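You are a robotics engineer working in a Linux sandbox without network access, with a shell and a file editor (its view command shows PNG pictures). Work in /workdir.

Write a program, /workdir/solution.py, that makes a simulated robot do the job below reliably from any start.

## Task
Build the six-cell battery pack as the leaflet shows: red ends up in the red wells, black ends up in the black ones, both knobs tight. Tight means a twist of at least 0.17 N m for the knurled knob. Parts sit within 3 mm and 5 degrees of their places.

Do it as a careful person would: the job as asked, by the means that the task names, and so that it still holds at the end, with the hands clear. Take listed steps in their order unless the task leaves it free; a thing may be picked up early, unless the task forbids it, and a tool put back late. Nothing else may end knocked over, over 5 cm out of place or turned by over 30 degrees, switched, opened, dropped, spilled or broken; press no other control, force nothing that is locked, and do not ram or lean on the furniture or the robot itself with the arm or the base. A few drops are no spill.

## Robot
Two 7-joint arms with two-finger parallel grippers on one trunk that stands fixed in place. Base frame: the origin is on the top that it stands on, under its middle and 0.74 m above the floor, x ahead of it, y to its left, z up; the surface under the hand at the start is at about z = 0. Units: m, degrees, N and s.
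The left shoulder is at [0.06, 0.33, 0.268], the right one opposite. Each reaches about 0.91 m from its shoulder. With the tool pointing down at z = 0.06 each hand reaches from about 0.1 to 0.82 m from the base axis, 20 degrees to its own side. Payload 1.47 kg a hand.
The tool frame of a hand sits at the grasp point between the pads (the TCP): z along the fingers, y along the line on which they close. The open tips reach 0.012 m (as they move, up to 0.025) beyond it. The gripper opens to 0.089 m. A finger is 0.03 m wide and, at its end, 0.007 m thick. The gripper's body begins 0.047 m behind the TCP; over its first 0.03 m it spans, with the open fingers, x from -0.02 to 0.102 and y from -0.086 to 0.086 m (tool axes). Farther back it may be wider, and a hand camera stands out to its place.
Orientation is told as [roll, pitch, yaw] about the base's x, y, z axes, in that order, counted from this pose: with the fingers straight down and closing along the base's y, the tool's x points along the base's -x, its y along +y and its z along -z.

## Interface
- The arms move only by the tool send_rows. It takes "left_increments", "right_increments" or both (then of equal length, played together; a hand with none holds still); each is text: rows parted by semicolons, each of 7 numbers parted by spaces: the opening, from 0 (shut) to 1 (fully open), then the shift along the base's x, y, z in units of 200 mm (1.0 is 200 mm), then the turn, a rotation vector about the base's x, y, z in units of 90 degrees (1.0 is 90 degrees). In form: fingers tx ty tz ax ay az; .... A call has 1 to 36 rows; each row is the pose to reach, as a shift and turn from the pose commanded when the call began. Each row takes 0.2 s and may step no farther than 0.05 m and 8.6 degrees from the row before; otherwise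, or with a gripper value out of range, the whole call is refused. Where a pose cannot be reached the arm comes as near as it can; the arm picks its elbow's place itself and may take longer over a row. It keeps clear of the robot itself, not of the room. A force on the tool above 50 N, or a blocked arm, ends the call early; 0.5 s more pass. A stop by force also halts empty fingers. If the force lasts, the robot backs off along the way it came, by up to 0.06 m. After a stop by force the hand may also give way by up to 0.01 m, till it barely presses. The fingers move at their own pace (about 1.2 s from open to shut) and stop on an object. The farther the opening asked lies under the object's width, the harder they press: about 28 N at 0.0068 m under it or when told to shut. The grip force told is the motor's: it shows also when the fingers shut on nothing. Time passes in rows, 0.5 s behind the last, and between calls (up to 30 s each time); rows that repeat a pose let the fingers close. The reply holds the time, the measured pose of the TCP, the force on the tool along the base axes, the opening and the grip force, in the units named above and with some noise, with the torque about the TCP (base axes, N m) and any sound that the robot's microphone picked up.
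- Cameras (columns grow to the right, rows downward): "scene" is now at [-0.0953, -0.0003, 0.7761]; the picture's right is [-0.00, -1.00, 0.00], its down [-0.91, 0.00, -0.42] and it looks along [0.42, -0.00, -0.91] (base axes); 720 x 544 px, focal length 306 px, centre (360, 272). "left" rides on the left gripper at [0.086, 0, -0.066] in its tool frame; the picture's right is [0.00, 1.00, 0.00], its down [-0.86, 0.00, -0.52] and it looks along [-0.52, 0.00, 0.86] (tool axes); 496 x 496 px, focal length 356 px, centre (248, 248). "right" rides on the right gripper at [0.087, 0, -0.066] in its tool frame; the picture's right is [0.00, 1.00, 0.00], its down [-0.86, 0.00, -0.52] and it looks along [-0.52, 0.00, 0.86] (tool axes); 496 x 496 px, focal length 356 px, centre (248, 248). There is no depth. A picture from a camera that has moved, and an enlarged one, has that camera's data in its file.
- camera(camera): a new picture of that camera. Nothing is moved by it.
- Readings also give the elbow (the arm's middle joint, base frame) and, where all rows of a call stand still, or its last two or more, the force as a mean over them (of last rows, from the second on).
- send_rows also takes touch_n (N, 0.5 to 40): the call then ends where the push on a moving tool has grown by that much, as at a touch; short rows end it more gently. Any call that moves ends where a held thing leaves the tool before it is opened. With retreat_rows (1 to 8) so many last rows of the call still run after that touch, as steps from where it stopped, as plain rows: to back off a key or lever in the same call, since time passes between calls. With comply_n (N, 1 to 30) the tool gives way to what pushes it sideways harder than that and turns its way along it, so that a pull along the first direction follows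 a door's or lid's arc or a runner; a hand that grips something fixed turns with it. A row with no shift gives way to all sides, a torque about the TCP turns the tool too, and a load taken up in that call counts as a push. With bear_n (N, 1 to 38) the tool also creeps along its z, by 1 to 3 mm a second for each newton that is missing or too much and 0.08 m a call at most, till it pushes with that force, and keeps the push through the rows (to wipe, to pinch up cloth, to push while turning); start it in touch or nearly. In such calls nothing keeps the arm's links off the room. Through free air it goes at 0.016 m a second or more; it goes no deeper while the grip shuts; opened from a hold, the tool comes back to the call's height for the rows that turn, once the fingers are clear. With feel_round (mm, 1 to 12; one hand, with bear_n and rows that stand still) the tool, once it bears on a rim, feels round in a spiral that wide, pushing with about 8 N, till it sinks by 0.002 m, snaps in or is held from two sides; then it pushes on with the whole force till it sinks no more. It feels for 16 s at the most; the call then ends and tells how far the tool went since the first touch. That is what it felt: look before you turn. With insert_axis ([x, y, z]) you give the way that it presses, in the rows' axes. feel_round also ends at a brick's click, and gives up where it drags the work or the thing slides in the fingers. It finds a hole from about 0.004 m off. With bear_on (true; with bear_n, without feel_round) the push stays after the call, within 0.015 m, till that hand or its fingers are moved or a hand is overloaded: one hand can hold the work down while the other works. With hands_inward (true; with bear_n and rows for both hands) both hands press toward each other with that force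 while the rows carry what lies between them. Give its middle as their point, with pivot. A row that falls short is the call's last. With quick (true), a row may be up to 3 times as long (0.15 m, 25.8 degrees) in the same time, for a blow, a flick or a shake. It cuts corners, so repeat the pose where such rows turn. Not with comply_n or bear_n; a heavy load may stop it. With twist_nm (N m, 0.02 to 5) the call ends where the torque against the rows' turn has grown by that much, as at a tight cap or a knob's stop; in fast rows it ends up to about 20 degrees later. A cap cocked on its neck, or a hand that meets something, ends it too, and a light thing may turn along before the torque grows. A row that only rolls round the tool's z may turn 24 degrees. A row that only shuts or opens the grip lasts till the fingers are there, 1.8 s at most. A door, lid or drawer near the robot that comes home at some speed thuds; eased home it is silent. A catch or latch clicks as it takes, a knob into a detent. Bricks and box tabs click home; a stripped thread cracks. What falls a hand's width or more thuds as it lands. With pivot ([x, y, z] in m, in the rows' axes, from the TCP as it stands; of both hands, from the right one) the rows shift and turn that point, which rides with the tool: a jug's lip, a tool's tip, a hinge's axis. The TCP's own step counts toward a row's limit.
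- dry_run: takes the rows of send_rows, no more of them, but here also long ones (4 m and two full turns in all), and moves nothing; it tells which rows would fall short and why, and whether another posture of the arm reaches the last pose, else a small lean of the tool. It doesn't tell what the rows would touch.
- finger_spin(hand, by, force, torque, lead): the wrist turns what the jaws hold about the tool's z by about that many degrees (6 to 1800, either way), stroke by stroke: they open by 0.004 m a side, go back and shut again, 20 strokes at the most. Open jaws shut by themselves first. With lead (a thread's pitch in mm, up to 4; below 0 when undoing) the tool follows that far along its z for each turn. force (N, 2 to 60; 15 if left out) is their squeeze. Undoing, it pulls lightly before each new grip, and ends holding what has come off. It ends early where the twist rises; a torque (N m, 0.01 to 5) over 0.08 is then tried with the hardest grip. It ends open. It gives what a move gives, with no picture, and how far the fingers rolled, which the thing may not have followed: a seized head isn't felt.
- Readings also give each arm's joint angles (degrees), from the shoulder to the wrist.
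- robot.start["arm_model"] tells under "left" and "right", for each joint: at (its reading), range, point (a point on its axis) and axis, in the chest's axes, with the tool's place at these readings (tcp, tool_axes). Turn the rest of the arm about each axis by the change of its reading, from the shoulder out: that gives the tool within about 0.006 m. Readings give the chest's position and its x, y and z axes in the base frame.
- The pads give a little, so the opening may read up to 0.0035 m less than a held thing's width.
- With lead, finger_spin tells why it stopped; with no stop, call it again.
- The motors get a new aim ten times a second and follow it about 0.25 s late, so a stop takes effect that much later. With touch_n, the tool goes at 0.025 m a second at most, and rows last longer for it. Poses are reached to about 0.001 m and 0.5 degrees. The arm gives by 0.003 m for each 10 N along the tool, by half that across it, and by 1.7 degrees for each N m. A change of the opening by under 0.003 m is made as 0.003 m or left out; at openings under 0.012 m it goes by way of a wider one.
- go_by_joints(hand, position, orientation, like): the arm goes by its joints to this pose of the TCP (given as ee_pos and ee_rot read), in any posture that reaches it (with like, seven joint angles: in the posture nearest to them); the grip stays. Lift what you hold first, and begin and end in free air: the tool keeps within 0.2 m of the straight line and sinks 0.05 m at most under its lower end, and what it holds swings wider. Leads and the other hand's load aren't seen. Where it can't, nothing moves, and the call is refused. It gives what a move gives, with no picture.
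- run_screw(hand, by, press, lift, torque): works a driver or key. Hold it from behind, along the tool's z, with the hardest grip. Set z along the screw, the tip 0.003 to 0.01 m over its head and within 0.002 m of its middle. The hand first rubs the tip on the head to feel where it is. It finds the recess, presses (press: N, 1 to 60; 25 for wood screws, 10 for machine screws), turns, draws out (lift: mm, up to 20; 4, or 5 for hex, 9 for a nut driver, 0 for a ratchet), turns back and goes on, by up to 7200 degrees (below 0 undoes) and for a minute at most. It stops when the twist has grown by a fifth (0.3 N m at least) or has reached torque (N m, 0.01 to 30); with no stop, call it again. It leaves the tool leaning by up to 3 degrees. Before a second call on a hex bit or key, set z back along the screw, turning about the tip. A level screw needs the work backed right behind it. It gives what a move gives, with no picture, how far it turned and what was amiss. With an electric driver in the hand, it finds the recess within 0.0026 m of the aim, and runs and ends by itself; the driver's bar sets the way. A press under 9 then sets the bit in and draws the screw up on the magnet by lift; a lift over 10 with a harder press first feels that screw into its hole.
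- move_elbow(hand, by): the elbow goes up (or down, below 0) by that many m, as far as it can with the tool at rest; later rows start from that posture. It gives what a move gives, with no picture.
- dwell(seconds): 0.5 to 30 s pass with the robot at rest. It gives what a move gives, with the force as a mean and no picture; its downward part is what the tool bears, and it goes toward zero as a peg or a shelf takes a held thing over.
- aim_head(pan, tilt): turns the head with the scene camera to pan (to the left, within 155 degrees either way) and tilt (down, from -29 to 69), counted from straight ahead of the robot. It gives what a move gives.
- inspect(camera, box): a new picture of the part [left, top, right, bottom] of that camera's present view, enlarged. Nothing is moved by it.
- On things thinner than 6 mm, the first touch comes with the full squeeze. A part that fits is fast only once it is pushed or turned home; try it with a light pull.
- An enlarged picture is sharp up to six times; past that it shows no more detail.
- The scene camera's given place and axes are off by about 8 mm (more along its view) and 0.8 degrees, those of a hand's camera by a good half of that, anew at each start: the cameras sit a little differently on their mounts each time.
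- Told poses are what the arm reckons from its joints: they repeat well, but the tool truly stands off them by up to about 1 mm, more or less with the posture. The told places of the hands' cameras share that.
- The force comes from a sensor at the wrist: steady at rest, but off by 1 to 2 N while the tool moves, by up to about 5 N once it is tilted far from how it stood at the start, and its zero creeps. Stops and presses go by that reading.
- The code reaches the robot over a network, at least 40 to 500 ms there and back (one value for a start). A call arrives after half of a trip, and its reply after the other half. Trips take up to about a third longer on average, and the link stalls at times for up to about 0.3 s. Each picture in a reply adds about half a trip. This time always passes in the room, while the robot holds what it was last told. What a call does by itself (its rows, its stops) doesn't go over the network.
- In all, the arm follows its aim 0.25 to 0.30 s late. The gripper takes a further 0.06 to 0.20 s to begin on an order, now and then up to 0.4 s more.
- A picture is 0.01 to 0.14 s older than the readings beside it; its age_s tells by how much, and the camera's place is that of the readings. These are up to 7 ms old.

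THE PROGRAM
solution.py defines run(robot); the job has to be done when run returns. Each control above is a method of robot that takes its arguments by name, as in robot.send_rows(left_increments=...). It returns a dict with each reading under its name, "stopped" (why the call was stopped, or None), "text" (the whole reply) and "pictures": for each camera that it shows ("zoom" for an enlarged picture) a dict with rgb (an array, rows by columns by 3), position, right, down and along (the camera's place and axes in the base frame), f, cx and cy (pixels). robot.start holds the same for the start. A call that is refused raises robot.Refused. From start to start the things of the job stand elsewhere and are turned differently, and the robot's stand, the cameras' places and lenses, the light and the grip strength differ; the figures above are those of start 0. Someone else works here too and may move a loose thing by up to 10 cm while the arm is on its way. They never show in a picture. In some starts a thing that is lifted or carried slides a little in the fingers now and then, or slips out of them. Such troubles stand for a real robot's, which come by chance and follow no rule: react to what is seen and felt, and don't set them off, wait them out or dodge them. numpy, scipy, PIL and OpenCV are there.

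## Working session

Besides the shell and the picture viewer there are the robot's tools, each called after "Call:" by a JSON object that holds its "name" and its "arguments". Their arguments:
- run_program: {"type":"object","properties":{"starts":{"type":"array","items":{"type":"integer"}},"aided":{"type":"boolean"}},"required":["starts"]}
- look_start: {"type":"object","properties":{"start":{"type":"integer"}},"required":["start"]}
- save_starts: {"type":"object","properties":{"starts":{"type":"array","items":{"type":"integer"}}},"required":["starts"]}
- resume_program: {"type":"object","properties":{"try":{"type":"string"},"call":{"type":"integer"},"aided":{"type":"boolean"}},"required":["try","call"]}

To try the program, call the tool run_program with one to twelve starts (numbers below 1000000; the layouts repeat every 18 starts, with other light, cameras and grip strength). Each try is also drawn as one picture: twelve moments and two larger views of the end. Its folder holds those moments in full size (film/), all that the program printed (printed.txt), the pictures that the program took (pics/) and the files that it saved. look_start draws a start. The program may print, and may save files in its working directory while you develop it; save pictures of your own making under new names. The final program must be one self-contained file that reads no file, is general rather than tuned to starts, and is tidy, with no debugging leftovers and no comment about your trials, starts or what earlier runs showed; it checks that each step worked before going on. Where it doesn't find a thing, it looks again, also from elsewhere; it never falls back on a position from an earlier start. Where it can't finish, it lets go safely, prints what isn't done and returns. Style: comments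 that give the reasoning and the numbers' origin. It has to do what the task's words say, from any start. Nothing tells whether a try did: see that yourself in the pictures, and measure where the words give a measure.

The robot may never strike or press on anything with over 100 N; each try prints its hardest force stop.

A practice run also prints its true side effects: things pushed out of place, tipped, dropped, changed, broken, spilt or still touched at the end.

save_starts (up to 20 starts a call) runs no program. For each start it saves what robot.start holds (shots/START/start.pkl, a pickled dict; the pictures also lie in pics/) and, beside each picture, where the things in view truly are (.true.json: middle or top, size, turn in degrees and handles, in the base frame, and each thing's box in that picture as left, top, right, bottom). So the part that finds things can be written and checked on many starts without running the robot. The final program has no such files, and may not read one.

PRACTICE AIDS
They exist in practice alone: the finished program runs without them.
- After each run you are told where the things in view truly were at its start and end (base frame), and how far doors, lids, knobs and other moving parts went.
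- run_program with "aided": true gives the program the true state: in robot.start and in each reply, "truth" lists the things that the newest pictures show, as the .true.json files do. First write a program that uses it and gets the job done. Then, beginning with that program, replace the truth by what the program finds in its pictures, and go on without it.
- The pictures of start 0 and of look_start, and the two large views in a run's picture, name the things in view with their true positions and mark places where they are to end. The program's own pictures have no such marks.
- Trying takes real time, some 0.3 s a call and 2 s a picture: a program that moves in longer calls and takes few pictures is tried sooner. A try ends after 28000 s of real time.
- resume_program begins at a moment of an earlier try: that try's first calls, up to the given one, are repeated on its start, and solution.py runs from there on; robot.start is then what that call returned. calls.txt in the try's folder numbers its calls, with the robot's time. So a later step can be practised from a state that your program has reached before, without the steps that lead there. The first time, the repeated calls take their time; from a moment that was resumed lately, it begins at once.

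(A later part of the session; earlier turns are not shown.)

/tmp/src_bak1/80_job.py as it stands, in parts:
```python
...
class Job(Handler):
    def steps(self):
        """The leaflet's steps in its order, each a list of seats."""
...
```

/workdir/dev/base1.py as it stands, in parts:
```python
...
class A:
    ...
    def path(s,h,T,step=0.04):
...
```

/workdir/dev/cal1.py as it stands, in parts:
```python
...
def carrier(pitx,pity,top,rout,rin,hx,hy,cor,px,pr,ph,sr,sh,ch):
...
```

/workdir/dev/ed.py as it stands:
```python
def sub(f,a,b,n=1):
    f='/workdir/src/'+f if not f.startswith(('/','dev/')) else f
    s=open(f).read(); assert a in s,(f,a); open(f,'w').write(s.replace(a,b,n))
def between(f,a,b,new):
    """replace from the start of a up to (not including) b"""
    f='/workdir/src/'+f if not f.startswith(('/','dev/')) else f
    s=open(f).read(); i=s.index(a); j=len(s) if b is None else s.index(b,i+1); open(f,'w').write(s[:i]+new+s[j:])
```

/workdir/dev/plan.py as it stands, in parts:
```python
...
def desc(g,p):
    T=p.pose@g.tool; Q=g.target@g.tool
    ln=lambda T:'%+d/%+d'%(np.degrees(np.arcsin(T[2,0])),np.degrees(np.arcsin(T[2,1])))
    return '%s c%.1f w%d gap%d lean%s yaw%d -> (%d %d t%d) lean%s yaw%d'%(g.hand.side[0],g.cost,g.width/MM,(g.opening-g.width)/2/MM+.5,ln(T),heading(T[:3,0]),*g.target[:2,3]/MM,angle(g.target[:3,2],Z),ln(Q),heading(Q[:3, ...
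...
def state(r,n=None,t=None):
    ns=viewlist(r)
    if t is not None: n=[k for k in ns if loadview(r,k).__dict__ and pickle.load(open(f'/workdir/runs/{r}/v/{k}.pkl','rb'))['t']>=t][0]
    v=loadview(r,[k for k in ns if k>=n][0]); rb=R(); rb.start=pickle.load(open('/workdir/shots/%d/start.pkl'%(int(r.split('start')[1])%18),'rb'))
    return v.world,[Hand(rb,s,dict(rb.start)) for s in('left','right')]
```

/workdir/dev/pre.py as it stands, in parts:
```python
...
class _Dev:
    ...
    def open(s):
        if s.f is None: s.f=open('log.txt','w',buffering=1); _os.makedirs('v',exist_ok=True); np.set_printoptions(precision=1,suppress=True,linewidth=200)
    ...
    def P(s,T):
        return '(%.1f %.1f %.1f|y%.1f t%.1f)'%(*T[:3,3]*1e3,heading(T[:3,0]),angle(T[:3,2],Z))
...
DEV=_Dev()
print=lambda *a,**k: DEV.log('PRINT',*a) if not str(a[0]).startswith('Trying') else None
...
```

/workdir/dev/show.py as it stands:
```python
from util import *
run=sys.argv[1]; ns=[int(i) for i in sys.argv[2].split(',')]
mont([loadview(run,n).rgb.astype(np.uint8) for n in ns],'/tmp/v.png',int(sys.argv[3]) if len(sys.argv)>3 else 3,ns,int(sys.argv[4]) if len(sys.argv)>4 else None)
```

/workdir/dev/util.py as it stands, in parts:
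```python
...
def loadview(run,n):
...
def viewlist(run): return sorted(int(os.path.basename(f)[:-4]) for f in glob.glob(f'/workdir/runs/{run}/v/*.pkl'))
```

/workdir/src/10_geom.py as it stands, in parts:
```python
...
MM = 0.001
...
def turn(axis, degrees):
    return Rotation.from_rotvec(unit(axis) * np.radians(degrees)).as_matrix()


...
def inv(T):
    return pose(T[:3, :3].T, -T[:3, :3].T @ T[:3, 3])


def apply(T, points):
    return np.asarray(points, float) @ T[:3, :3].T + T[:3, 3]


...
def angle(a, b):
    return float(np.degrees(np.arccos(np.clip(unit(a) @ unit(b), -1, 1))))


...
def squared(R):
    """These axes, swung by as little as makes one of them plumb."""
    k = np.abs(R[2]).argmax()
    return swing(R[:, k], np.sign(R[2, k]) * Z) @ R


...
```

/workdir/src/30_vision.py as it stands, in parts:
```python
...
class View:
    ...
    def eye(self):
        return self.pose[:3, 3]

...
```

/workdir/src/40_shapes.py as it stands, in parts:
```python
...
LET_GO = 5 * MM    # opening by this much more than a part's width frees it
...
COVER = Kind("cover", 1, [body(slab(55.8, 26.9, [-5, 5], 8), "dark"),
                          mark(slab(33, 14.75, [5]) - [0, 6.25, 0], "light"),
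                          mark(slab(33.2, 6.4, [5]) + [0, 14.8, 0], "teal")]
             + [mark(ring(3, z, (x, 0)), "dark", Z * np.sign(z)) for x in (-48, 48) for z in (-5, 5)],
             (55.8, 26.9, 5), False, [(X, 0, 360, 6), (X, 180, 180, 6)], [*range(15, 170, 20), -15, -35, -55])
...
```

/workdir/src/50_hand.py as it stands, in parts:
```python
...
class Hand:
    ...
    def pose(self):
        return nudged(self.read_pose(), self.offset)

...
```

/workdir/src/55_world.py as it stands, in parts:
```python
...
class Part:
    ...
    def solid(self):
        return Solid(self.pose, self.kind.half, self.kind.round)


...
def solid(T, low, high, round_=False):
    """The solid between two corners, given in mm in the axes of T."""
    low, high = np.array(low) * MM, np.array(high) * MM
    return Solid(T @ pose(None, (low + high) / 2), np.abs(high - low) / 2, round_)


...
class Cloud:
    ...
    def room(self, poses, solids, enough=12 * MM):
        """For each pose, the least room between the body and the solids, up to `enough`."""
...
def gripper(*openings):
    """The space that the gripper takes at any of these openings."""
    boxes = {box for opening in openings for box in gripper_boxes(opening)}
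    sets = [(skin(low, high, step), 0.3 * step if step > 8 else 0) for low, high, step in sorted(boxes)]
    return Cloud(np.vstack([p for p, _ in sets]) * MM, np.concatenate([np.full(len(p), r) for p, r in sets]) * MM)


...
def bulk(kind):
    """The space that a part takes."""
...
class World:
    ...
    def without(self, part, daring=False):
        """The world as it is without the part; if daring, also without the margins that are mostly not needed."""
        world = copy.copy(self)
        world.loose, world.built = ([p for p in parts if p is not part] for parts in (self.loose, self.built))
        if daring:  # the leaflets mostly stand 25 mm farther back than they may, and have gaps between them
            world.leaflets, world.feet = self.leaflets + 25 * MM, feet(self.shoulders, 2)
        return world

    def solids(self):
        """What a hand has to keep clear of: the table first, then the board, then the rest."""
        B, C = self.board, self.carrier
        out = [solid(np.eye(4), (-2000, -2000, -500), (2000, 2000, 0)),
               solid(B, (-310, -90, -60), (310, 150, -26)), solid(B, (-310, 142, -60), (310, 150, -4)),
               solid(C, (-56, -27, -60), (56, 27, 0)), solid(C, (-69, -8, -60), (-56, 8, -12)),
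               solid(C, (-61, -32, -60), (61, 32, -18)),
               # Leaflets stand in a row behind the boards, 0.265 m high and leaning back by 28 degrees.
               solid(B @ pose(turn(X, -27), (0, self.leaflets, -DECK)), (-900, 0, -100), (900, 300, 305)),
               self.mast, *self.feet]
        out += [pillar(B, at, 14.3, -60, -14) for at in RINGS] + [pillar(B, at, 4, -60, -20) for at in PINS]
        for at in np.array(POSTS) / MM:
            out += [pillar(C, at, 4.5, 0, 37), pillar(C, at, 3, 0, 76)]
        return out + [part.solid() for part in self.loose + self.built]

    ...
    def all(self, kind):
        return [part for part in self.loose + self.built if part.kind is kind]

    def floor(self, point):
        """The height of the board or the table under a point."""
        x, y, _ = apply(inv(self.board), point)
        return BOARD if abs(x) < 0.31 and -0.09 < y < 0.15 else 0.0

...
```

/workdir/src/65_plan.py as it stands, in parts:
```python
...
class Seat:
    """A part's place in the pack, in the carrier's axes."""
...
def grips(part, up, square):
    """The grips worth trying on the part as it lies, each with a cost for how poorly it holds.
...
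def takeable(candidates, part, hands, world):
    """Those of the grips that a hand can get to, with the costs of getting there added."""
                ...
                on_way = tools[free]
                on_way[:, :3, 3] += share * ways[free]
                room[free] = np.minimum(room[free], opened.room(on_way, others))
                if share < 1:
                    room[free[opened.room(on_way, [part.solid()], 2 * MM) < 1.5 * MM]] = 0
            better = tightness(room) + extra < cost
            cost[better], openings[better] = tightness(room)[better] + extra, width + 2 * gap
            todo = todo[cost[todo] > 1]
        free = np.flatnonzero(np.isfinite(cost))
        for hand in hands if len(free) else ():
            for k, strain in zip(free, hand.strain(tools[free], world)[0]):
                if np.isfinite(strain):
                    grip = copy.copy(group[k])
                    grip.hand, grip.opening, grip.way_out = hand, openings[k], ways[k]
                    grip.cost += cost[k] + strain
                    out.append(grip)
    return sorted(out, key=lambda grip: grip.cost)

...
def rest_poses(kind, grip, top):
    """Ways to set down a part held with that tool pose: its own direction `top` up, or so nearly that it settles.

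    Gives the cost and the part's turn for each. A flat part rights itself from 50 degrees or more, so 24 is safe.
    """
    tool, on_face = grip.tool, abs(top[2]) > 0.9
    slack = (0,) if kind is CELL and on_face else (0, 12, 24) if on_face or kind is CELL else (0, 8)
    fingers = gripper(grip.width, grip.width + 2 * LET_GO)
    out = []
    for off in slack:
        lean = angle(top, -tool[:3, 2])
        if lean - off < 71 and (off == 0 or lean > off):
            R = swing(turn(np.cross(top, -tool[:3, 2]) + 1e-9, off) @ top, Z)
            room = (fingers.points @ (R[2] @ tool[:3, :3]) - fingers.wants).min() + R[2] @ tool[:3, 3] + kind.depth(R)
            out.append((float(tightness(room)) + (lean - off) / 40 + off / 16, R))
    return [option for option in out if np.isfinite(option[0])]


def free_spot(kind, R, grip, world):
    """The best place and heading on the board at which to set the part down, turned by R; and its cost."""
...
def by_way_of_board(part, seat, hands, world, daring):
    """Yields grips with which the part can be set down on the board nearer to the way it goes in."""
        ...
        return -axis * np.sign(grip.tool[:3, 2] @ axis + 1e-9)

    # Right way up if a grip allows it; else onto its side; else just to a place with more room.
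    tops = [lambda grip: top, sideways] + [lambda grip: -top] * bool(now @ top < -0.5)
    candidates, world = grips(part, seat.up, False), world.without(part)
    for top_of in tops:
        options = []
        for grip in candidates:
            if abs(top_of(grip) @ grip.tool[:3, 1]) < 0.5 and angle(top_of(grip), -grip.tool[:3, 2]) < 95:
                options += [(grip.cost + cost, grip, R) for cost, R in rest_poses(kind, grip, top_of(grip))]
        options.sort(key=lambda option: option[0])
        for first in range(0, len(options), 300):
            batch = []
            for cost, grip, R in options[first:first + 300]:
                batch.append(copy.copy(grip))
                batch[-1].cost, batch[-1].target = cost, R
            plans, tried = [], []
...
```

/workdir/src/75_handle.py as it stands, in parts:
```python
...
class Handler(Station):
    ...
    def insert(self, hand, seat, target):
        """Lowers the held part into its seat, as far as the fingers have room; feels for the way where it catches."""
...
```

```bash
cd /workdir; for r in 033; do sed "s/{'hand.*}//; s/hardest.*//" runs/${r}_start72/log.txt | cut -c1-220; done
```

```text
 350.0     .1 l go_by_joints x1  (437.1 371.5 445.8|y17.9 t160.2) op 21.2 g 28 F [ 0.3 -0.1 -0.5] M [-2.  3.  0.] q [  79   11  -94   78 -174  -83 -175] e0.56  
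 352.2     .2 l go_by_joints x1  (427.5 456.9 424.3|y30.4 t163.5) op 21.2 g 27 F [ 0.3 -0.1 -0.7] M [0. 4. 1.] q [  48   10  -75   78 -175  -83 -174] e0.55  
 353.5     .3 l go_by_joints x1  (394.0 541.3 406.3|y43.3 t166.4) op 21.2 g 28 F [ 0.3  0.1 -0.4] M [-2.  2.  0.] q [  18   10  -57   79 -176  -83 -173] e0.55  
 354.8     .4 l go_by_joints x1  (338.2 617.2 392.2|y56.4 t168.9) op 21.2 g 28 F [ 0.5  0.  -0.7] M [-2.  5.  1.] q [  -9   10  -43   79 -175  -83 -174] e0.55  
 356.2     .5 l go_by_joints x1  (267.4 674.3 381.9|y69.0 t170.7) op 21.2 g 28 F [ 0.   0.1 -0.5] M [-3. -1.  0.] q [ -38   10  -25   79 -175  -83 -174] e0.55  
 357.5     .6 l go_by_joints x1  (184.7 713.0 377.7|y81.7 t170.7) op 21.2 g 28 F [ 0.1  0.  -0.6] M [-1.  1.  1.] q [ -66   10  -10   79 -174  -83 -175] e0.55  
 358.5     .7 l go_by_joints x1  (154.2 721.1 378.5|y85.8 t169.9) op 21.2 g 28 F [ 0.3  0.4 -0.8] M [-7.  4.  0.] q [ -80   10    0   79 -174  -83 -175] e0.55  
 359.9     .8 l go_by_joints x1  (176.5 852.3 392.9|y90.7 t141.5) op 21.2 g 28 F [ 0.  -0.2 -0.8] M [ 2. -3.  0.] q [ -78   10   -2   79 -174  -53 -175] e0.55  
 361.2     .9 l go_by_joints x1  (188.9 959.5 470.4|y105.8 t111.7) op 21.2 g 27 F [ 0.2  0.3 -0.6] M [-6. -2.  0.] q [ -77   10   -4   79 -173  -23 -176] e0.55  
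 362.6     .10 l go_by_joints x1  (184.7 1015.2 592.2|y-152.9 t82.0) op 21.2 g 28 F [-0.6  0.8 -0.4] M [ -5.  -2. -10.] q [ -74   10   -6   79 -174    7 -174] e0.55  
 363.9     .11 l go_by_joints x1  (171.2 1003.3 725.2|y-115.0 t52.0) op 21.2 g 28 F [-1.1  1.4  0. ] M [  1.   7. -17.] q [ -72   10   -9   79 -174   37 -174] e0.55  
 365.2     .12 l go_by_joints x1  (149.9 926.8 833.7|y-107.8 t22.5) op 21.2 g 28 F [-2.1  2.1  0.4] M [ 22.  24. -10.] q [ -70   10  -11   79 -174   66 -174] e0.55  
 366.6     .13 l go_by_joints x1  (55.2 941.6 800.7|y-118.0 t40.2) op 21.2 g 28 F [-1.5  1.7 -0.6] M [17. 14.  1.] q [ -71    9  -10   79 -144   66 -174] e0.55  
 367.9     .14 l go_by_joints x1  (-9.5 953.3 724.2|y-123.0 t66.5) op 21.2 g 28 F [-1.4  1.4 -1. ] M [9. 9. 6.] q [ -72    9   -9   79 -114   66 -174] e0.55  
 369.3     .15 l go_by_joints x1  (-26.1 958.4 625.3|y-122.1 t93.9) op 21.2 g 28 F [-1.4  0.  -1.2] M [  3.   3. -12.] q [ -73    9   -8   79  -84   67 -174] e0.55  
 370.7     .16 l go_by_joints x1  (8.8 955.5 528.4|y-115.4 t121.0) op 21.2 g 28 F [-0.8  0.  -1.4] M [ 4.  1. -6.] q [ -74    9   -6   79  -54   67 -174] e0.55  
 372.2     .17 l go_by_joints x1  (87.0 943.7 461.8|y-104.0 t145.3) op 21.2 g 28 F [ 0.  -0.1 -1.2] M [4. 1. 0.] q [ -76    9   -3   79  -25   67 -174] e0.55  
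 373.5     .18 l go_by_joints x1  (169.0 929.1 442.8|y-93.3 t155.6) op 21.2 g 28 F [ 0.7  0.2 -0.3] M [-5.  7.  3.] q [ -78    9   -1   79    0   67 -173] e0.55  
 374.9     .19 l go_by_joints x1  (169.9 928.5 443.3|y-61.6 t155.8) op 21.2 g 28 F [ 0.4 -0.2 -1.1] M [4. 5. 3.] q [ -76    9   -4   79    0   68 -144] e0.55  
 376.2     .20 l go_by_joints x1  (170.3 928.3 444.3|y-32.2 t155.9) op 21.2 g 28 F [ 0.2 -0.3 -1.1] M [5. 1. 1.] q [ -74    9   -6   78    0   68 -114] e0.55  
 377.7     .21 l go_by_joints x1  (170.6 927.8 443.9|y-4.4 t156.1) op 21.2 g 28 F [ 0.2 -0.2 -1. ] M [3. 1. 1.] q [-72   9  -9  78   1  68 -84] e0.55  
 379.1     .22 l go_by_joints x1  (170.5 926.9 444.9|y23.6 t156.1) op 21.2 g 28 F [-0.3  0.3 -0.9] M [-4. -6. -3.] q [-69   9 -11  78   1  69 -54] e0.55  
 380.4     .23 l go_by_joints x1  (171.2 926.3 446.7|y53.8 t156.1) op 21.2 g 28 F [ 0.3 -0.4 -0.9] M [5. 2. 2.] q [-67  10 -14  78   1  69 -24] e0.55  
 381.8     .24 l go_by_joints x1  (280.6 728.6 300.0|y45.0 t179.9) op 21.2 g 28 F [ 0.   0.3 -0.4] M [-5. -1.  0.] q [-55  -4  -6 110   0  75 -16] e0.56  
```

```bash
cd /workdir; grep -n "STAGE\|TROUBLE\|INJECT\|examined cover\|DONE" runs/025_start86/log.txt | tail -32 | head -20 | cut -c1-200; cat src/40_shapes.py
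```

```text
1018:1436.9 examined cover (329.9 -119.5 16.9|y60.0 t180.0) 0.99 was (329.9 -120.0 17.1|y59.9 t179.7)
1021:1447.2 STAGE cover r c5.9 w53 gap6 at[ 0.  0. 24.] lean-9/+0 yaw59 -> (310 -139 t180) lean-10/+0 yaw30
1047:1484.1 examined cover (310.5 -138.8 21.6|y30.2 t176.1) 0.90 was (310.0 -139.3 24.6|y30.1 t179.8)
1050:1493.6 STAGE cover r c5.9 w53 gap6 at[ 0.  0. 23.] lean-9/-1 yaw30 -> (330 -119 t180) lean-6/+0 yaw59
1076:1532.1 examined cover (331.6 -118.3 16.8|y60.6 t180.0) 1.00 was (331.0 -119.2 17.0|y60.2 t179.9)
1079:1541.5 STAGE cover r c5.9 w53 gap6 at[ 0.  0. 24.] lean-9/+0 yaw60 -> (310 -139 t180) lean-10/+0 yaw30
1108:1587.3 examined cover (311.0 -139.4 21.5|y30.0 t176.1) 0.91 was (310.4 -139.8 24.4|y30.1 t179.7)
1111:1596.8 STAGE cover r c5.9 w53 gap6 at[ 0.  0. 23.] lean-9/-1 yaw30 -> (330 -119 t180) lean-6/+0 yaw59
1142:1647.0 examined cover (331.3 -118.5 16.9|y60.1 t180.0) 0.99 was (330.7 -118.8 16.9|y60.1 t179.8)
1147:1659.5 STAGE cover r c5.8 w53 gap6 at[-0.  0. 24.] lean-9/+0 yaw60 -> (310 -139 t180) lean-10/+0 yaw30
1176:1705.4 examined cover (311.4 -139.3 21.6|y30.4 t176.0) 0.96 was (311.2 -139.8 24.4|y30.2 t179.6)
1181:1717.8 STAGE cover r c5.9 w53 gap6 at[-0.  0. 23.] lean-9/-1 yaw30 -> (330 -119 t180) lean-6/+0 yaw59
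1211:1767.9 examined cover (330.2 -118.8 17.1|y60.1 t180.0) 0.99 was (330.0 -119.4 17.7|y59.9 t179.8)
1216:1782.0 STAGE cover r c5.8 w53 gap6 at[ 0.  0. 24.] lean-9/+0 yaw60 -> (310 -139 t180) lean-10/+0 yaw30
1247:1832.2 examined cover (310.6 -138.5 21.6|y30.3 t176.1) 0.96 was (309.6 -139.3 24.7|y30.2 t179.9)
1252:1845.7 STAGE cover r c5.9 w53 gap6 at[ 0.  0. 23.] lean-9/-1 yaw30 -> (330 -119 t180) lean-6/+0 yaw59
1284:1898.9 examined cover (331.1 -119.0 17.0|y59.9 t180.0) 1.00 was (330.8 -119.3 16.9|y59.9 t179.9)
1289:1912.7 STAGE cover r c5.8 w53 gap6 at[ 0.  0. 24.] lean-9/+0 yaw59 -> (310 -139 t180) lean-10/+0 yaw30
1319:1959.8 examined cover (310.7 -138.9 21.5|y30.2 t176.2) 0.95 was (310.5 -139.2 24.0|y30.0 t179.8)
1324:1972.3 STAGE cover r c5.9 w53 gap6 at[-0.  0. 23.] lean-9/-1 yaw30 -> (330 -119 t180) lean-6/+0 yaw59
# ---------------------------------------------------------------- the kit and the gripper
# Sizes in mm, from the task's text and from outlines fitted to close pictures of the parts.

PITCH = 25 * MM                    # between wells
WELLS = [(i * PITCH, j * PITCH) for i in (-1, 0, 1) for j in (-0.5, 0.5)]
POSTS = [(-48 * MM, 0), (48 * MM, 0)]
DECK = 38 * MM                     # the carrier's top face over the table
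BOARD = 12 * MM                    # the board's top over the table
STUD = 76 * MM                     # each post's tip over the carrier's top face
# Kit axes: origin in the middle of the carrier's top face, x along it to the robot's right, y away.
RINGS = [(-145, 15), (-205, 15), (-265, 15), (-120, 85), (-180, 85), (-240, 85)]
PINS = [(-165, -54), (-235, -54)]
CAMERA = pose(turn(Y, -31.15) @ np.array([[0, -1, 0], [1, 0, 0], [0, 0, 1.0]]), (86.5 * MM, 0, -66.1 * MM))
OPEN = 88.8 * MM
FOREARM = 58 * MM  # the radius kept free round the forearm and the wrist
LET_GO = 5 * MM    # opening by this much more than a part's width frees it


def body(points, tint=None):
    return Piece(np.asarray(points) * MM, tint)


def mark(points, tint, facing=Z):
    return Piece(np.asarray(points) * MM, tint, facing)


def tip_reach(opening):
    """How far the finger tips reach beyond the TCP: they ride on 55 mm links."""
    return 12.5 * MM + np.sqrt(0.055 ** 2 - (opening / 2 - 8.8 * MM) ** 2) - 42.0 * MM


def finger_shape(opening):
    def plate(half_width, low, high, sides, corner):
        p = slab(half_width, (high - low) / 2, sides, corner)
        return np.column_stack([p[:, 0], p[:, 2], p[:, 1] + (low + high) / 2])

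    tip, gap = tip_reach(opening) / MM, opening / 2 / MM
    shape = []
    for s in (-1, 1):
        shape += [body(plate(14.6, tip - 38.5, tip - 1.3, [s * gap, s * (gap + 2.05)], 2.8), "dark"),
                  body(plate(15.75, tip - 39.5, tip, [s * (gap + 2.05), s * (gap + 6.95)], 3.7), "dark"),
                  body(plate(7.6, tip - 45, tip - 7.1, [s * (gap + 6), s * (gap + 14)], 7), "dark"),
                  body(block((-17, s * (gap + 1), tip - 80), (17, s * (gap + 24), tip - 38)))]
    return shape


CARRIER = [mark(slab(56, 27, [0], 8), "light"), body(slab(55.5, 26.5, [-26, -0.5], 8))]
CARRIER += [body(block((-69, -8, -24), (-56, 8, -12)))]  # the amber tab
CARRIER += [mark(ring(12.3, 0, np.array(well) / MM), "dark") for well in WELLS]
for _x in (-48, 48):
    CARRIER += [body(lathe([(5, 0), (5, 37)], (_x, 0), 12)), body(lathe([(3, 37), (3, 76)], (_x, 0), 12))]
BOARD_SHAPE = [body(block((-310, -90, -38), (310, 150, -26)), "gold"),
               body(block((-310, 142, -26), (310, 150, -4)), "gold")]
RING_SHAPE = [body(lathe([(14.3, -26), (14.3, -14)], at, 16)) for at in RINGS]


class Kind:
    """A sort of part: its look (main body first), its half sizes, and the ways in which it may come to rest.

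    A stance is an axis of the part, a lean about it, and the span and step of the headings worth trying.
    A part that has fallen may also lean on something, by its side or by its end, near one of the angles in `leans`.
    """

    def __init__(self, name, count, shape, half, round_, stances, leans=()):
        self.name, self.count, self.shape, self.round = name, count, shape, round_
        self.half = np.array(half) * MM
        self.size = 2 * np.linalg.norm(self.half[1:] if round_ else self.half)
        self.points = np.vstack([piece.points for piece in shape])
        self.stances, self.leans = (
            [turn(Z, yaw) @ turn(axis, lean) for axis, lean, span, step in ways for yaw in range(0, span, step)]
            for ways in (stances, itertools.product([X] if round_ else [X, Y], leans, [360], [15])))

    def depth(self, R):
        """How far the part reaches below its middle when it is turned like this."""
        return -(self.points @ R[2]).min()

    def foot(self, T):
        """Where the part bears on what is under it: its lowest point if it leans, else its middle."""
        return T[:3, 3] if is_level(T[:3, :3]) else apply(T, self.points[np.argmin(self.points @ T[2, :3])])


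CELL = Kind("cell", 6, [
    body(lathe([(10.5, -23.1), (10.5, 20.9)]), "teal"),
    body(lathe([(10.5, 20.9), (10.5, 33.3), (9.8, 34.05)]), "red"),
    body(lathe([(10.5, -23.1), (10.5, -34.3), (9.8, -35)]), "dark"),
    body(lathe([(4.5, 34), (4.5, 35)], n=12)), mark(ring(8.65, -35.05), "light", -Z)], (10.5, 10.5, 35), True,
    [(X, 0, 1, 1), (X, 180, 1, 1), (X, 90, 360, 12), (X, 45, 360, 30), (X, 135, 360, 30)], range(10, 180, 20))
GRID = Kind("grid", 1, [body(slab(56, 27, [-7, 7], 8), "red")]
            + [mark(ring(11.1, 7, np.array(well) / MM), "dark") for well in WELLS]
            + [mark(ring(3, 7, (x, 0)), "dark") for x in (-48, 48)], (56, 27, 7), False,
            [(X, 0, 180, 6), (X, 88, 360, 12)], range(15, 90, 20))
BRIDGE = Kind("bridge", 3, [
    body(np.vstack([slab(10.9, 23.3, [-1.2, 5.1], 1.4), slab(10.5, 22.9, [-2.2, 6.1], 1),
                    slab(9.5, 21.9, [-2.6, 6.5])]), "blue"),
    mark(slab(4, 17.9, [6.5]), "red")]
    + [body(lathe([(9.7, -2.6), (9.7, -4.8), (8.2, -6.5)], (0, y)), "red") for y in (-12.5, 12.5)],
    (11, 23.5, 6.5), False,
    [(X, 0, 180, 12), (X, 180, 180, 12), (X, 30, 360, 20), (Y, 45, 360, 15), (Y, 90, 360, 15), (Y, 135, 360, 20)],
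    range(15, 180, 30))
COVER = Kind("cover", 1, [body(slab(55.8, 26.9, [-5, 5], 8), "dark"),
                          mark(slab(33, 14.75, [5]) - [0, 6.25, 0], "light"),
                          mark(slab(33.2, 6.4, [5]) + [0, 14.8, 0], "teal")]
             + [mark(ring(3, z, (x, 0)), "dark", Z * np.sign(z)) for x in (-48, 48) for z in (-5, 5)],
             (55.8, 26.9, 5), False, [(X, 0, 360, 6), (X, 180, 180, 6)], [*range(15, 170, 20), -15, -35, -55])
KNOB = Kind("knob", 2, [body(lathe([(10.9, -6.5), (12.4, -5), (12.4, 5.4), (11.4, 6.5)]), "gold")],
            (12.4, 12.4, 6.5), True, [(X, 0, 1, 1), (X, 45, 360, 30), (X, 90, 180, 20)])
KINDS = (COVER, GRID, CELL, BRIDGE, KNOB)  # the big ones first: they hide the small ones
```

```bash
cd /workdir/dev; export OMP_NUM_THREADS=1; sed -n 1076,1082p ../runs/025_start86/log.txt | cut -c1-150; sed -n 1074,1075p ../runs/025_start86/log.txt | cut -c1-100; cat > /tmp/t86.py <<'E'
import sys; sys.path.insert(0,'/workdir/dev')
from plan import *
w,hands=state('025_start86',int(sys.argv[1]))
p=w.all(COVER)[0]; print(DEV.P(p.pose) if 'DEV' in globals() else p.pose, [(q.kind.name,(q.middle*1e3).round()) for q in w.loose], w.carrier[:3,3])
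seat=Seat('v',COVER,(0,0),65.5,15)
kind=COVER; world=w.without(p)
cands=grips(p,1,False); print(len(cands))
for name,top_of in (('top',lambda g:Z),('side',lambda g:-Y*np.sign(g.tool[:3,2]@Y+1e-9))):
    opts=[]
    for g in cands:
        if abs(top_of(g)@g.tool[:3,1])<0.5 and angle(top_of(g),-g.tool[:3,2])<95:
            opts+=[(g.cost+c,g,R_) for c,R_ in rest_poses(kind,g,top_of(g))]
    print(name,len(opts))
    if opts:
        b=[]
        for c,g,R_ in opts: b.append(copy.copy(g)); b[-1].cost,b[-1].target=c,R_
        t=takeable(b,p,hands,world); print(' takeable',len(t))
        for g in t[:5]:
            print('  ',g.hand.side,g.cost,g.width,(inv(g.tool)[:3,3]*1e3).round(),free_spot(kind,g.target,g,world)[0])
print(collections.Counter((round(g.width*1e3),tuple(np.round(g.tool[:3,1]))) for g in cands))
E
sed -i '1a import collections' /tmp/t86.py; n=$(sed -n 1074,1075p ../runs/025_start86/log.txt | grep -o '\.[0-9]* view' | tr -d '.view ' | tail -1); python3 /tmp/t86.py $n
```

```text
1532.1 examined cover (331.6 -118.3 16.8|y60.6 t180.0) 1.00 was (331.0 -119.2 17.0|y60.2 t179.9)
1538.8     .878 r send_rows x12  (321.5 -481.0 240.1|y-38.6 t179.7) op 88.7 g 0 F [1.1 0.4 0. ] M [-3. 18.  0.] q [-43 -35  10 146   7  69   2] e0.54 
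1541.5     .879 r send_rows x10  (280.1 -729.2 300.3|y-45.1 t179.9) op 88.7 g 0 F [0.5 0.2 0. ] M [-1.  8.  0.] q [-53  -4  -8 110  -1  75 -16] e0.56 
1541.5 STAGE cover r c5.9 w53 gap6 at[ 0.  0. 24.] lean-9/+0 yaw60 -> (310 -139 t180) lean-10/+0 yaw30
1544.7     .882 r send_rows x12  (332.7 -395.4 197.8|y13.0 t174.2) op 66.0 g 0 F [1.  0.4 0.1] M [-2. 16. -2.] q [-28 -37  16 153   5  64 -30] e0.53 
1547.5     .883 r send_rows x11  (333.6 -114.8 115.2|y61.1 t170.0) op 66.0 g 0 F [1.2 0.  0.7] M [ 4. 17. -4.] q [ -6  -9  46 143   4  53 -25] e0.56 
1550.7     .884 r send_rows x4 {'touch_n': 5} (333.6 -115.4 57.2|y60.4 t170.2) op 66.0 g 0 F [1.2 0.4 0.3] M [-2. 17. -2.] q [ -7   3  46 146  -8  42 
1532.1     .876 r send_rows x7  (377.6 -146.0 159.7|y-29.4 t179.6) op 88.7 g 0 F [0.6 0.6 0.3] M [-6
1532.1     .877 view right
(331.0 -119.2 17.0|y60.2 t179.9) [('knob', array([194.,  -3.,  19.])), ('knob', array([188.,  52.,  19.])), ('cover', array([ 331., -119.,   17.]))] [0.271 0.021 0.038]
1692
top 0
side 0
Counter({(54, (np.float64(0.0), np.float64(1.0), np.float64(0.0))): 846, (54, (np.float64(-0.0), np.float64(-1.0), np.float64(-0.0))): 846})
```

```bash
cd /workdir/dev; export OMP_NUM_THREADS=1; rm -f /tmp/v.png; grep -n "view right\|view left" ../runs/025_start86/log.txt | awk -F: '$1>1005 && $1<1080' | cut -c1-60; python3 show.py 025_start86 875,877 2
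```

```text
1007:1421.7     .819 view right
1014:1431.6     .824 view right
1017:1436.9     .827 view right
1025:1456.5     .835 view right
1031:1463.0     .840 view right
1035:1469.3     .843 view right
1043:1478.7     .849 view right
1046:1484.1     .852 view right
1054:1502.6     .860 view right
1060:1509.2     .865 view right
1064:1515.7     .868 view right
1072:1526.8     .874 view right
1075:1532.1     .877 view rightTraceback (most recent call last):
  File "/workdir/dev/show.py", line 3, in <module>
    mont([loadview(run,n).rgb.astype(np.uint8) for n in ns],'/tmp/v.png',int(sys.argv[3]) if len(sys.argv)>3 else 3,ns,int(sys.argv[4]) if len(sys.argv)>4 else None)
          ~~~~~~~~^^^^^^^
  File "/workdir/dev/util.py", line 64, in loadview
    d=pickle.load(open(glob.glob(f'/workdir/runs/{run}/v/{n}.pkl')[0],'rb')); v=View.__new__(View)
                       ~~~~~~~~~~~~~~~~~~~~~~~~~~~~~~~~~~~~~~~~~~~^^^
IndexError: list index out of range
```

View /tmp/v.png

```text
The path /tmp/v.png does not exist. Please provide a valid path.
```

```bash
cd /workdir/dev; export OMP_NUM_THREADS=1; rm -f /tmp/v.png; python3 show.py 025_start86 849,852,874,877 2
```

```text
(no output)
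```

View /tmp/v.png

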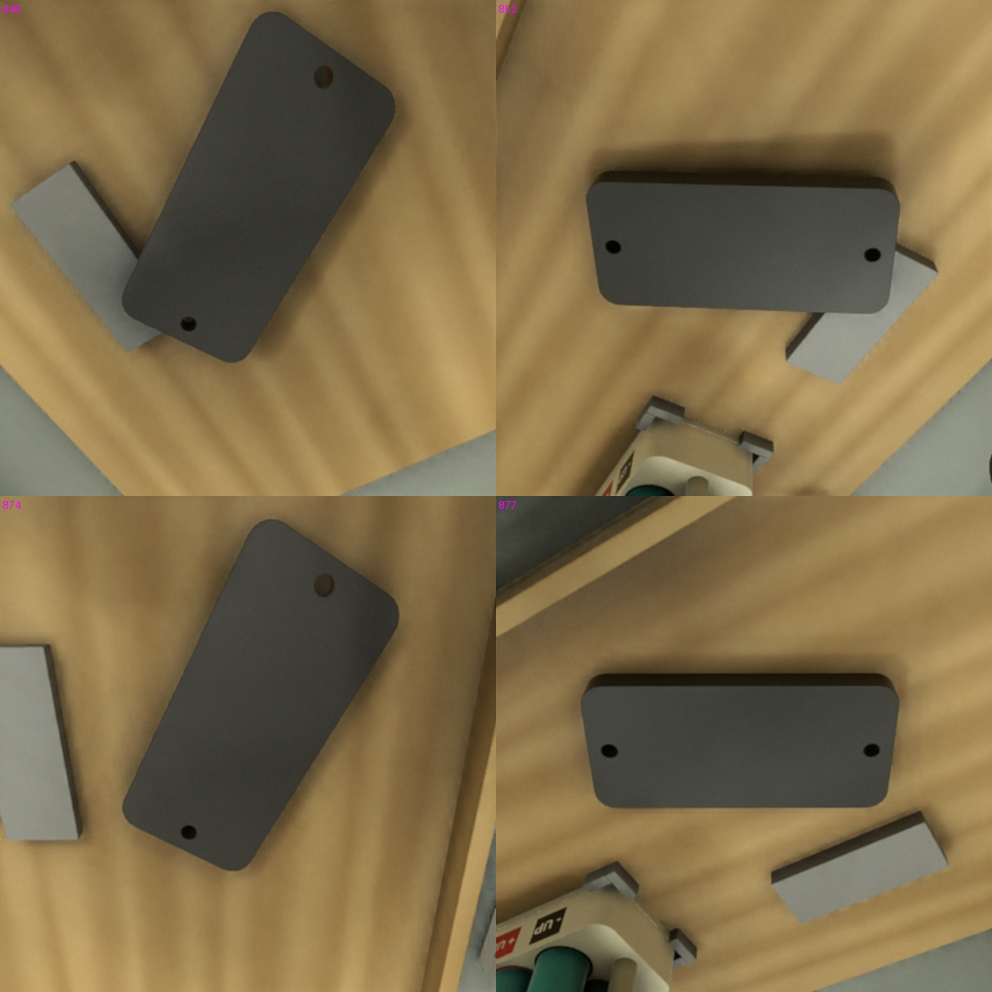

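```bash
cd /workdir/dev; export OMP_NUM_THREADS=1; grep -n "def " ../src/30_vision.py | head -30; cat > /tmp/t.py <<'E'
import sys; sys.path.insert(0,'/workdir/dev')
from plan import *
for n,px in ((877,[(275,385),(424,328),(452,367),(305,426)]),(852,[(290,360),(441,270),(344,384)])):
    v=loadview('025_start86',n)
    for uv in px:
        d=v.pose[:3,:3]@np.array([(uv[0]-v.centre[0])/v.f,(uv[1]-v.centre[1])/v.f,1]); p=v.eye+d*(0.020-v.eye[2])/d[2]
        print((apply(inv(v.world.board),p)*1e3).round(1))
import json
for s in range(18):
    t=json.load(open(glob.glob(f'/workdir/shots/{s}/pics/*scene.true.json')[0])); t=t if isinstance(t,list) else t.get('things',t)
    d={x['name']:x for x in t}
    k=[k for k in d['pack cover'] if k in('middle','centre','center')][0]
    print(s,np.round((np.array(d['pack cover'][k])-d['pack kit board'][k])*1e3),[d['pack cover'][k] for k in d['pack cover'] if 'yaw' in k or 'turn' in k])
E
python3 /tmp/t.py
```

```text
3:def _chroma(plus, minus):
7:def _glare(c):
22:def hues(rgb):
31:    def __init__(self, picture, mount=np.eye(4), bias=np.zeros(3), white=np.zeros(2)):
44:    def eye(self):
47:    def seen_from_tool(self):
54:    def project(self, points):
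58:    def ray(self, uv):
62:    def on_level(self, uv, z):
66:    def inside(self, uv, margin=0):
69:    def sees(self, points):
77:    def colours(self, uv):
82:    def per_mm(self, point):
86:    def paints(self):
101:    def __init__(self, points, tint=None, facing=None, solid=None):
111:    def crossing(self, eye, rays, grow):
117:    def hides(self, eye, points, grow):
126:def ring(radius, z, at=(0, 0), n=36):
131:def lathe(profile, at=(0, 0), n=36):
136:def slab(half_x, half_y, heights, corner=0.0):
143:def block(low, high):
147:def outline(shape, T, view, spacing):
180:def edges(shape, T, view, reach, spacing=6.0):
212:def slopes(view, world, normals):
219:def robust(miss, scale):
223:def fit(shape, T, views, reaches, firm=(0.02, 0.02, 0.02, 30, 30, 30), spacing=6.0):
[116.3  -4.  -18. ]
[182.8  -5.7 -18. ]
[185.1 -31.1 -18. ]
[115.9 -32.5 -18. ]
[116.2  -5.8 -18. ]
[185.6 -32.1 -18. ]
[115.9 -33.8 -18. ]Traceback (most recent call last):
  File "/tmp/t.py", line 13, in <module>
    print(s,np.round((np.array(d['pack cover'][k])-d['pack kit board'][k])*1e3),[d['pack cover'][k] for k in d['pack cover'] if 'yaw' in k or 'turn' in k])
                                                   ~^^^^^^^^^^^^^^^^^^
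KeyError: 'pack kit board'
```

```bash
cd /workdir/dev; export OMP_NUM_THREADS=1; cat > /tmp/t.py <<'E'
import json,glob,numpy as np
for s in range(18):
    t=json.load(open(glob.glob(f'/workdir/shots/{s}/pics/*scene.true.json')[0])); t=t if isinstance(t,list) else t.get('things',t)
    d={x['name']:x for x in t}
    if s==0: print(list(d), d['pack cover'])
    c=[k for k in d['pack cover'] if k in('middle','centre','center')][0]
    ref=[k for k in d if 'carrier' in k]
    print(s,np.round((np.array(d['pack cover'][c])-(d[ref[0]][c] if ref else 0))*1e3),[d['pack cover'][k] for k in d['pack cover'] if 'yaw' in k or 'turn' in k], [d[r].get('yaw') for r in ref])
E
python3 /tmp/t.py
```

```text
['round cell', 'cell grid', 'contact bridge', 'pack cover', 'knurled knob', 'blue plug', 'red plug', 'yellow plug', 'pack leaflet'] {'name': 'pack cover', 'centre': [0.25, -0.13, 0.025], 'size': [0.11, 0.053, 0.01], 'yaw': -90.0, 'tilt': 0, 'foot_top_z': [0.02, 0.03], 'box': [389, 261, 432, 280]}
0 [ 250. -130.   25.] [-90.0] []
1 [ -20. -157.  -38.] [-90.0] [-90.0]
2 [ -20. -157.  -38.] [-90.0] [-90.0]
3 [ -20. -157.  -38.] [-90.0] [-90.0]
4 [ -20. -157.  -38.] [-90.0] [-90.0]
5 [ -20. -157.  -38.] [-90.0] [-90.0]
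6 [ -20. -157.  -38.] [-90.0] [-90.0]
7 [ -20. -157.  -38.] [-90.0] [-90.0]
8 [ -20. -157.  -38.] [-90.0] [-90.0]
9 [ -20. -157.  -38.] [-90.0] [-90.0]
10 [ -20. -157.  -38.] [-90.0] [-90.0]
11 [ -20. -157.  -38.] [-90.0] [-90.0]
12 [ -20. -157.  -38.] [-90.0] [-90.0]
13 [ -20. -156.  -38.] [-90.0] [-90.0]
14 [ -20. -157.  -38.] [-90.0] [-90.0]
15 [ -20. -157.  -38.] [-90.0] [-90.0]
16 [ -20. -157.  -38.] [-90.0] [-90.0]
17 [ -20. -157.  -38.] [-90.0] [-90.0]
```

```bash
cd /workdir; cat > /tmp/e4.py <<'E'
import sys; sys.path.insert(0,'/workdir/dev')
from ed import *
sub('55_world.py','''               solid(C, (-61, -32, -60), (61, 32, -18)),
''','''               solid(C, (-61, -32, -60), (61, 32, -18)), solid(B, (115, -34, -60), (185, -6, -18)),  # the cover's block
''')
sub('65_plan.py','''    Gives the cost and the part's turn for each. A flat part rights itself from 50 degrees or more, so 24 is safe.
''','''    Gives the cost and the part's turn for each. A bridge or a knob rights itself from 50 degrees, so 24 is safe.
''')
sub('65_plan.py','''    fingers = gripper(grip.width, grip.width + 2 * LET_GO)
    out = []
''','''    # The cover is too wide for a grip that would turn it over in two steps. Held by its upper end, it can be let tip
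    # over from much steeper, and passes between the fingers as it does.
    if kind is COVER and -tool[0, 3] * np.sign(tool[0, 2]) > 25 * MM:
        slack += (40, 50, 60)
    fingers, out = gripper(grip.width, grip.width + 2 * LET_GO), []
''')
sub('65_plan.py','''            if abs(top_of(grip) @ grip.tool[:3, 1]) < 0.5 and angle(top_of(grip), -grip.tool[:3, 2]) < 95:''','''            if abs(top_of(grip) @ grip.tool[:3, 1]) < 0.5:''')
E
python3 /tmp/e4.py; cd dev; cat > /tmp/t86.py <<'E'
import sys; sys.path.insert(0,'/workdir/dev')
from plan import *
seat=Seat('v',COVER,(0,0),65.5,15)
for n in (877,852):
    w,hands=state('025_start86',n); p=w.all(COVER)[0]
    t=time.process_time()
    for g in itertools.islice(by_way_of_board(p,seat,hands,w,False),4): print(desc(g,p),(inv(g.tool)[:3,3]*1e3).round(),(g.tool[:3,3]*1e3).round())
    print(time.process_time()-t)
rng=np.random.default_rng(0)
for k in range(16):
    x,y,yaw=rng.uniform(-0.26,0.26),rng.uniform(-0.12,0.09),rng.uniform(0,360)
    c=apply(w.board,(x,y,0)); p.pose=pose(turn(Z,yaw)@turn(X,180),(c[0],c[1],w.floor(c)+5*MM))
    if bulk(COVER).room(p.pose,w.without(p).solids()[2:]).min()<0: continue
    g=next(by_way_of_board(p,seat,hands,w,False),None); print((c*1e3).round(),round(yaw),g and desc(g,p))
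E
OMP_NUM_THREADS=1 python3 /tmp/t86.py
```

```text
r c27.9 w53 gap6 lean+59/+0 yaw60 -> (330 -219 t59) lean-59/+0 yaw90 [-0.  0. 42.] [-37.   0. -21.]
l c21.6 w53 gap3 lean+49/+0 yaw-119 -> (250 -219 t59) lean-70/+0 yaw59 [19.  0. 58.] [ 57.   0. -23.]
r c22.0 w53 gap3 lean+49/+0 yaw-119 -> (330 -219 t59) lean-70/+0 yaw-90 [19.  0. 58.] [ 57.   0. -23.]
r c7.5 w53 gap6 lean-19/+0 yaw60 -> (330 -219 t180) lean-19/+0 yaw59 [-0.  0. 27.] [  9.   0. -25.]
3.206131849
r c7.3 w53 gap6 lean-19/+0 yaw30 -> (330 -219 t180) lean-20/+0 yaw59 [ 0.  0. 25.] [  8.   0. -23.]
r c7.9 w53 gap6 lean-19/+0 yaw30 -> (330 -199 t168) lean-8/+0 yaw30 [ 0.  0. 21.] [  7.   0. -19.]
l c8.6 w53 gap6 lean+0/+0 yaw-149 -> (330 -219 t180) lean+0/+0 yaw-59 [ 0.  0. 22.] [  0.   0. -22.]
l c8.8 w53 gap6 lean-19/+0 yaw30 -> (330 -219 t168) lean-8/+0 yaw-59 [ 0.  0. 21.] [  7.   0. -19.]
2.929132549
[ 322. -206.   38.] 1 r c7.8 w53 gap6 lean-20/+0 yaw0 -> (330 -219 t180) lean-19/+0 yaw59
[ 158. -165.   38.] 263 None
[ 294. -229.   38.] 234 l c19.9 w53 gap6 lean+60/+0 yaw-125 -> (330 -219 t59) lean-60/+0 yaw90
```

```bash
cd /workdir; cat > /tmp/e5.py <<'E'
import sys; sys.path.insert(0,'/workdir/dev')
from ed import *
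sub('65_plan.py','''    free = np.flatnonzero(np.isfinite(cost))
    # Things may''','''    if kind is COVER:  # lying along the board, it leaves room for a hand that leans far over to turn it
        cost += 6 * np.abs(targets[:, :3, 0] @ world.board[:3, 1])
    free = np.flatnonzero(np.isfinite(cost))
    # Things may''')
E
python3 /tmp/e5.py; cd dev; cat > /tmp/t86.py <<'E'
import sys; sys.path.insert(0,'/workdir/dev')
from plan import *
seat=Seat('v',COVER,(0,0),65.5,15)
rng=np.random.default_rng(0)
for run,n in (('025_start86',877),('025_start74',None)):
  if n is None: n=[k for k in viewlist(run) if len(loadview(run,k).world.built if loadview(run,k).world else [])==10][0]
  w,hands=state(run,n); p=w.all(COVER)[0]; print(w.board[:3,3],[(q.kind.name,(q.middle*1e3).round()) for q in w.loose])
  done=0
  while done<7:
    x,y,yaw=rng.uniform(-0.26,0.26),rng.uniform(-0.12,0.09),rng.uniform(0,360)
    c=apply(w.board,(x,y,0)); p.pose=pose(turn(Z,yaw)@turn(X,180),(c[0],c[1],w.floor(c)+5*MM))
    if bulk(COVER).room(p.pose,w.without(p).solids()[2:]).min()<0: continue
    done+=1; print((c*1e3).round(),round(yaw))
    for k in range(3):
        g=next(itertools.chain(by_way_of_board(p,seat,hands,w,False),by_way_of_board(p,seat,hands,w,True)),None); print('    ',g and desc(g,p))
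        if g is None or g.target[2,2]>0: break
        p.pose=pose(squared(g.target[:3,:3]),(*g.target[:2,3],17*MM))
E
OMP_NUM_THREADS=1 python3 /tmp/t86.py
```

```text
[0.271 0.021 0.038] [('knob', array([194.,  -3.,  19.])), ('knob', array([188.,  52.,  19.])), ('cover', array([ 331., -119.,   17.]))]
[ 322. -206.   38.] 1
     r c8.6 w53 gap6 lean-20/+0 yaw0 -> (330 -199 t180) lean-19/+0 yaw89
     r c15.8 w53 gap6 lean+59/+0 yaw89 -> (330 -219 t59) lean-60/+0 yaw90
[ 158. -165.   38.] 263
     None
[ 294. -229.   38.] 234
     l c19.9 w53 gap6 lean+60/+0 yaw-125 -> (330 -219 t59) lean-60/+0 yaw90
[182. 106.  38.] 162
     l c26.7 w53 gap6 lean+70/+0 yaw-17 -> (330 -219 t50) lean-60/+0 yaw89
[ 175. -204.   38.] 262
     None
[ 354. -202.   38.] 5
     r c9.1 w53 gap6 lean-29/+0 yaw-174 -> (330 -199 t168) lean-18/+0 yaw89
     r c15.8 w53 gap6 lean+59/+0 yaw89 -> (330 -219 t59) lean-60/+0 yaw89
[ 344. -136.   38.] 96
     r c16.3 w53 gap3 lean+59/+0 yaw95 -> (330 -219 t59) lean-60/+0 yaw90
[ 0.271 -0.03   0.038] [('cover', array([ 252., -181.,   23.])), ('knob', array([210.,  -8.,  19.])), ('knob', array([211., 293.,  12.]))]
[ 229. -269.   38.] 199
     l c24.3 w53 gap3 lean+50/+0 yaw-161 -> (351 -290 t59) lean-70/+0 yaw90
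[ 178. -261.   38.] 311
     None
[356. -24.  38.] 279
     r c15.9 w53 gap3 lean+50/+0 yaw99 -> (331 -270 t59) lean-70/+0 yaw-90
[ 218. -288.   38.] 66
     r c22.8 w53 gap6 lean+50/+0 yaw-114 -> (331 -270 t59) lean-70/+0 yaw-90
[ 322. -228.   38.] 240
     r c26.3 w53 gap6 lean+59/+0 yaw60 -> (331 -270 t59) lean-60/+0 yaw89
[ 346. -269.   38.] 269
     r c15.3 w53 gap6 lean+59/+0 yaw89 -> (331 -270 t59) lean-60/+0 yaw89
[170. -43.  38.] 353
     l c12.2 w53 gap6 lean+20/+0 yaw173 -> (331 -270 t168) lean+8/+0 yaw-89
     r c15.6 w53 gap6 lean+59/+0 yaw90 -> (331 -270 t59) lean-60/+0 yaw90
```

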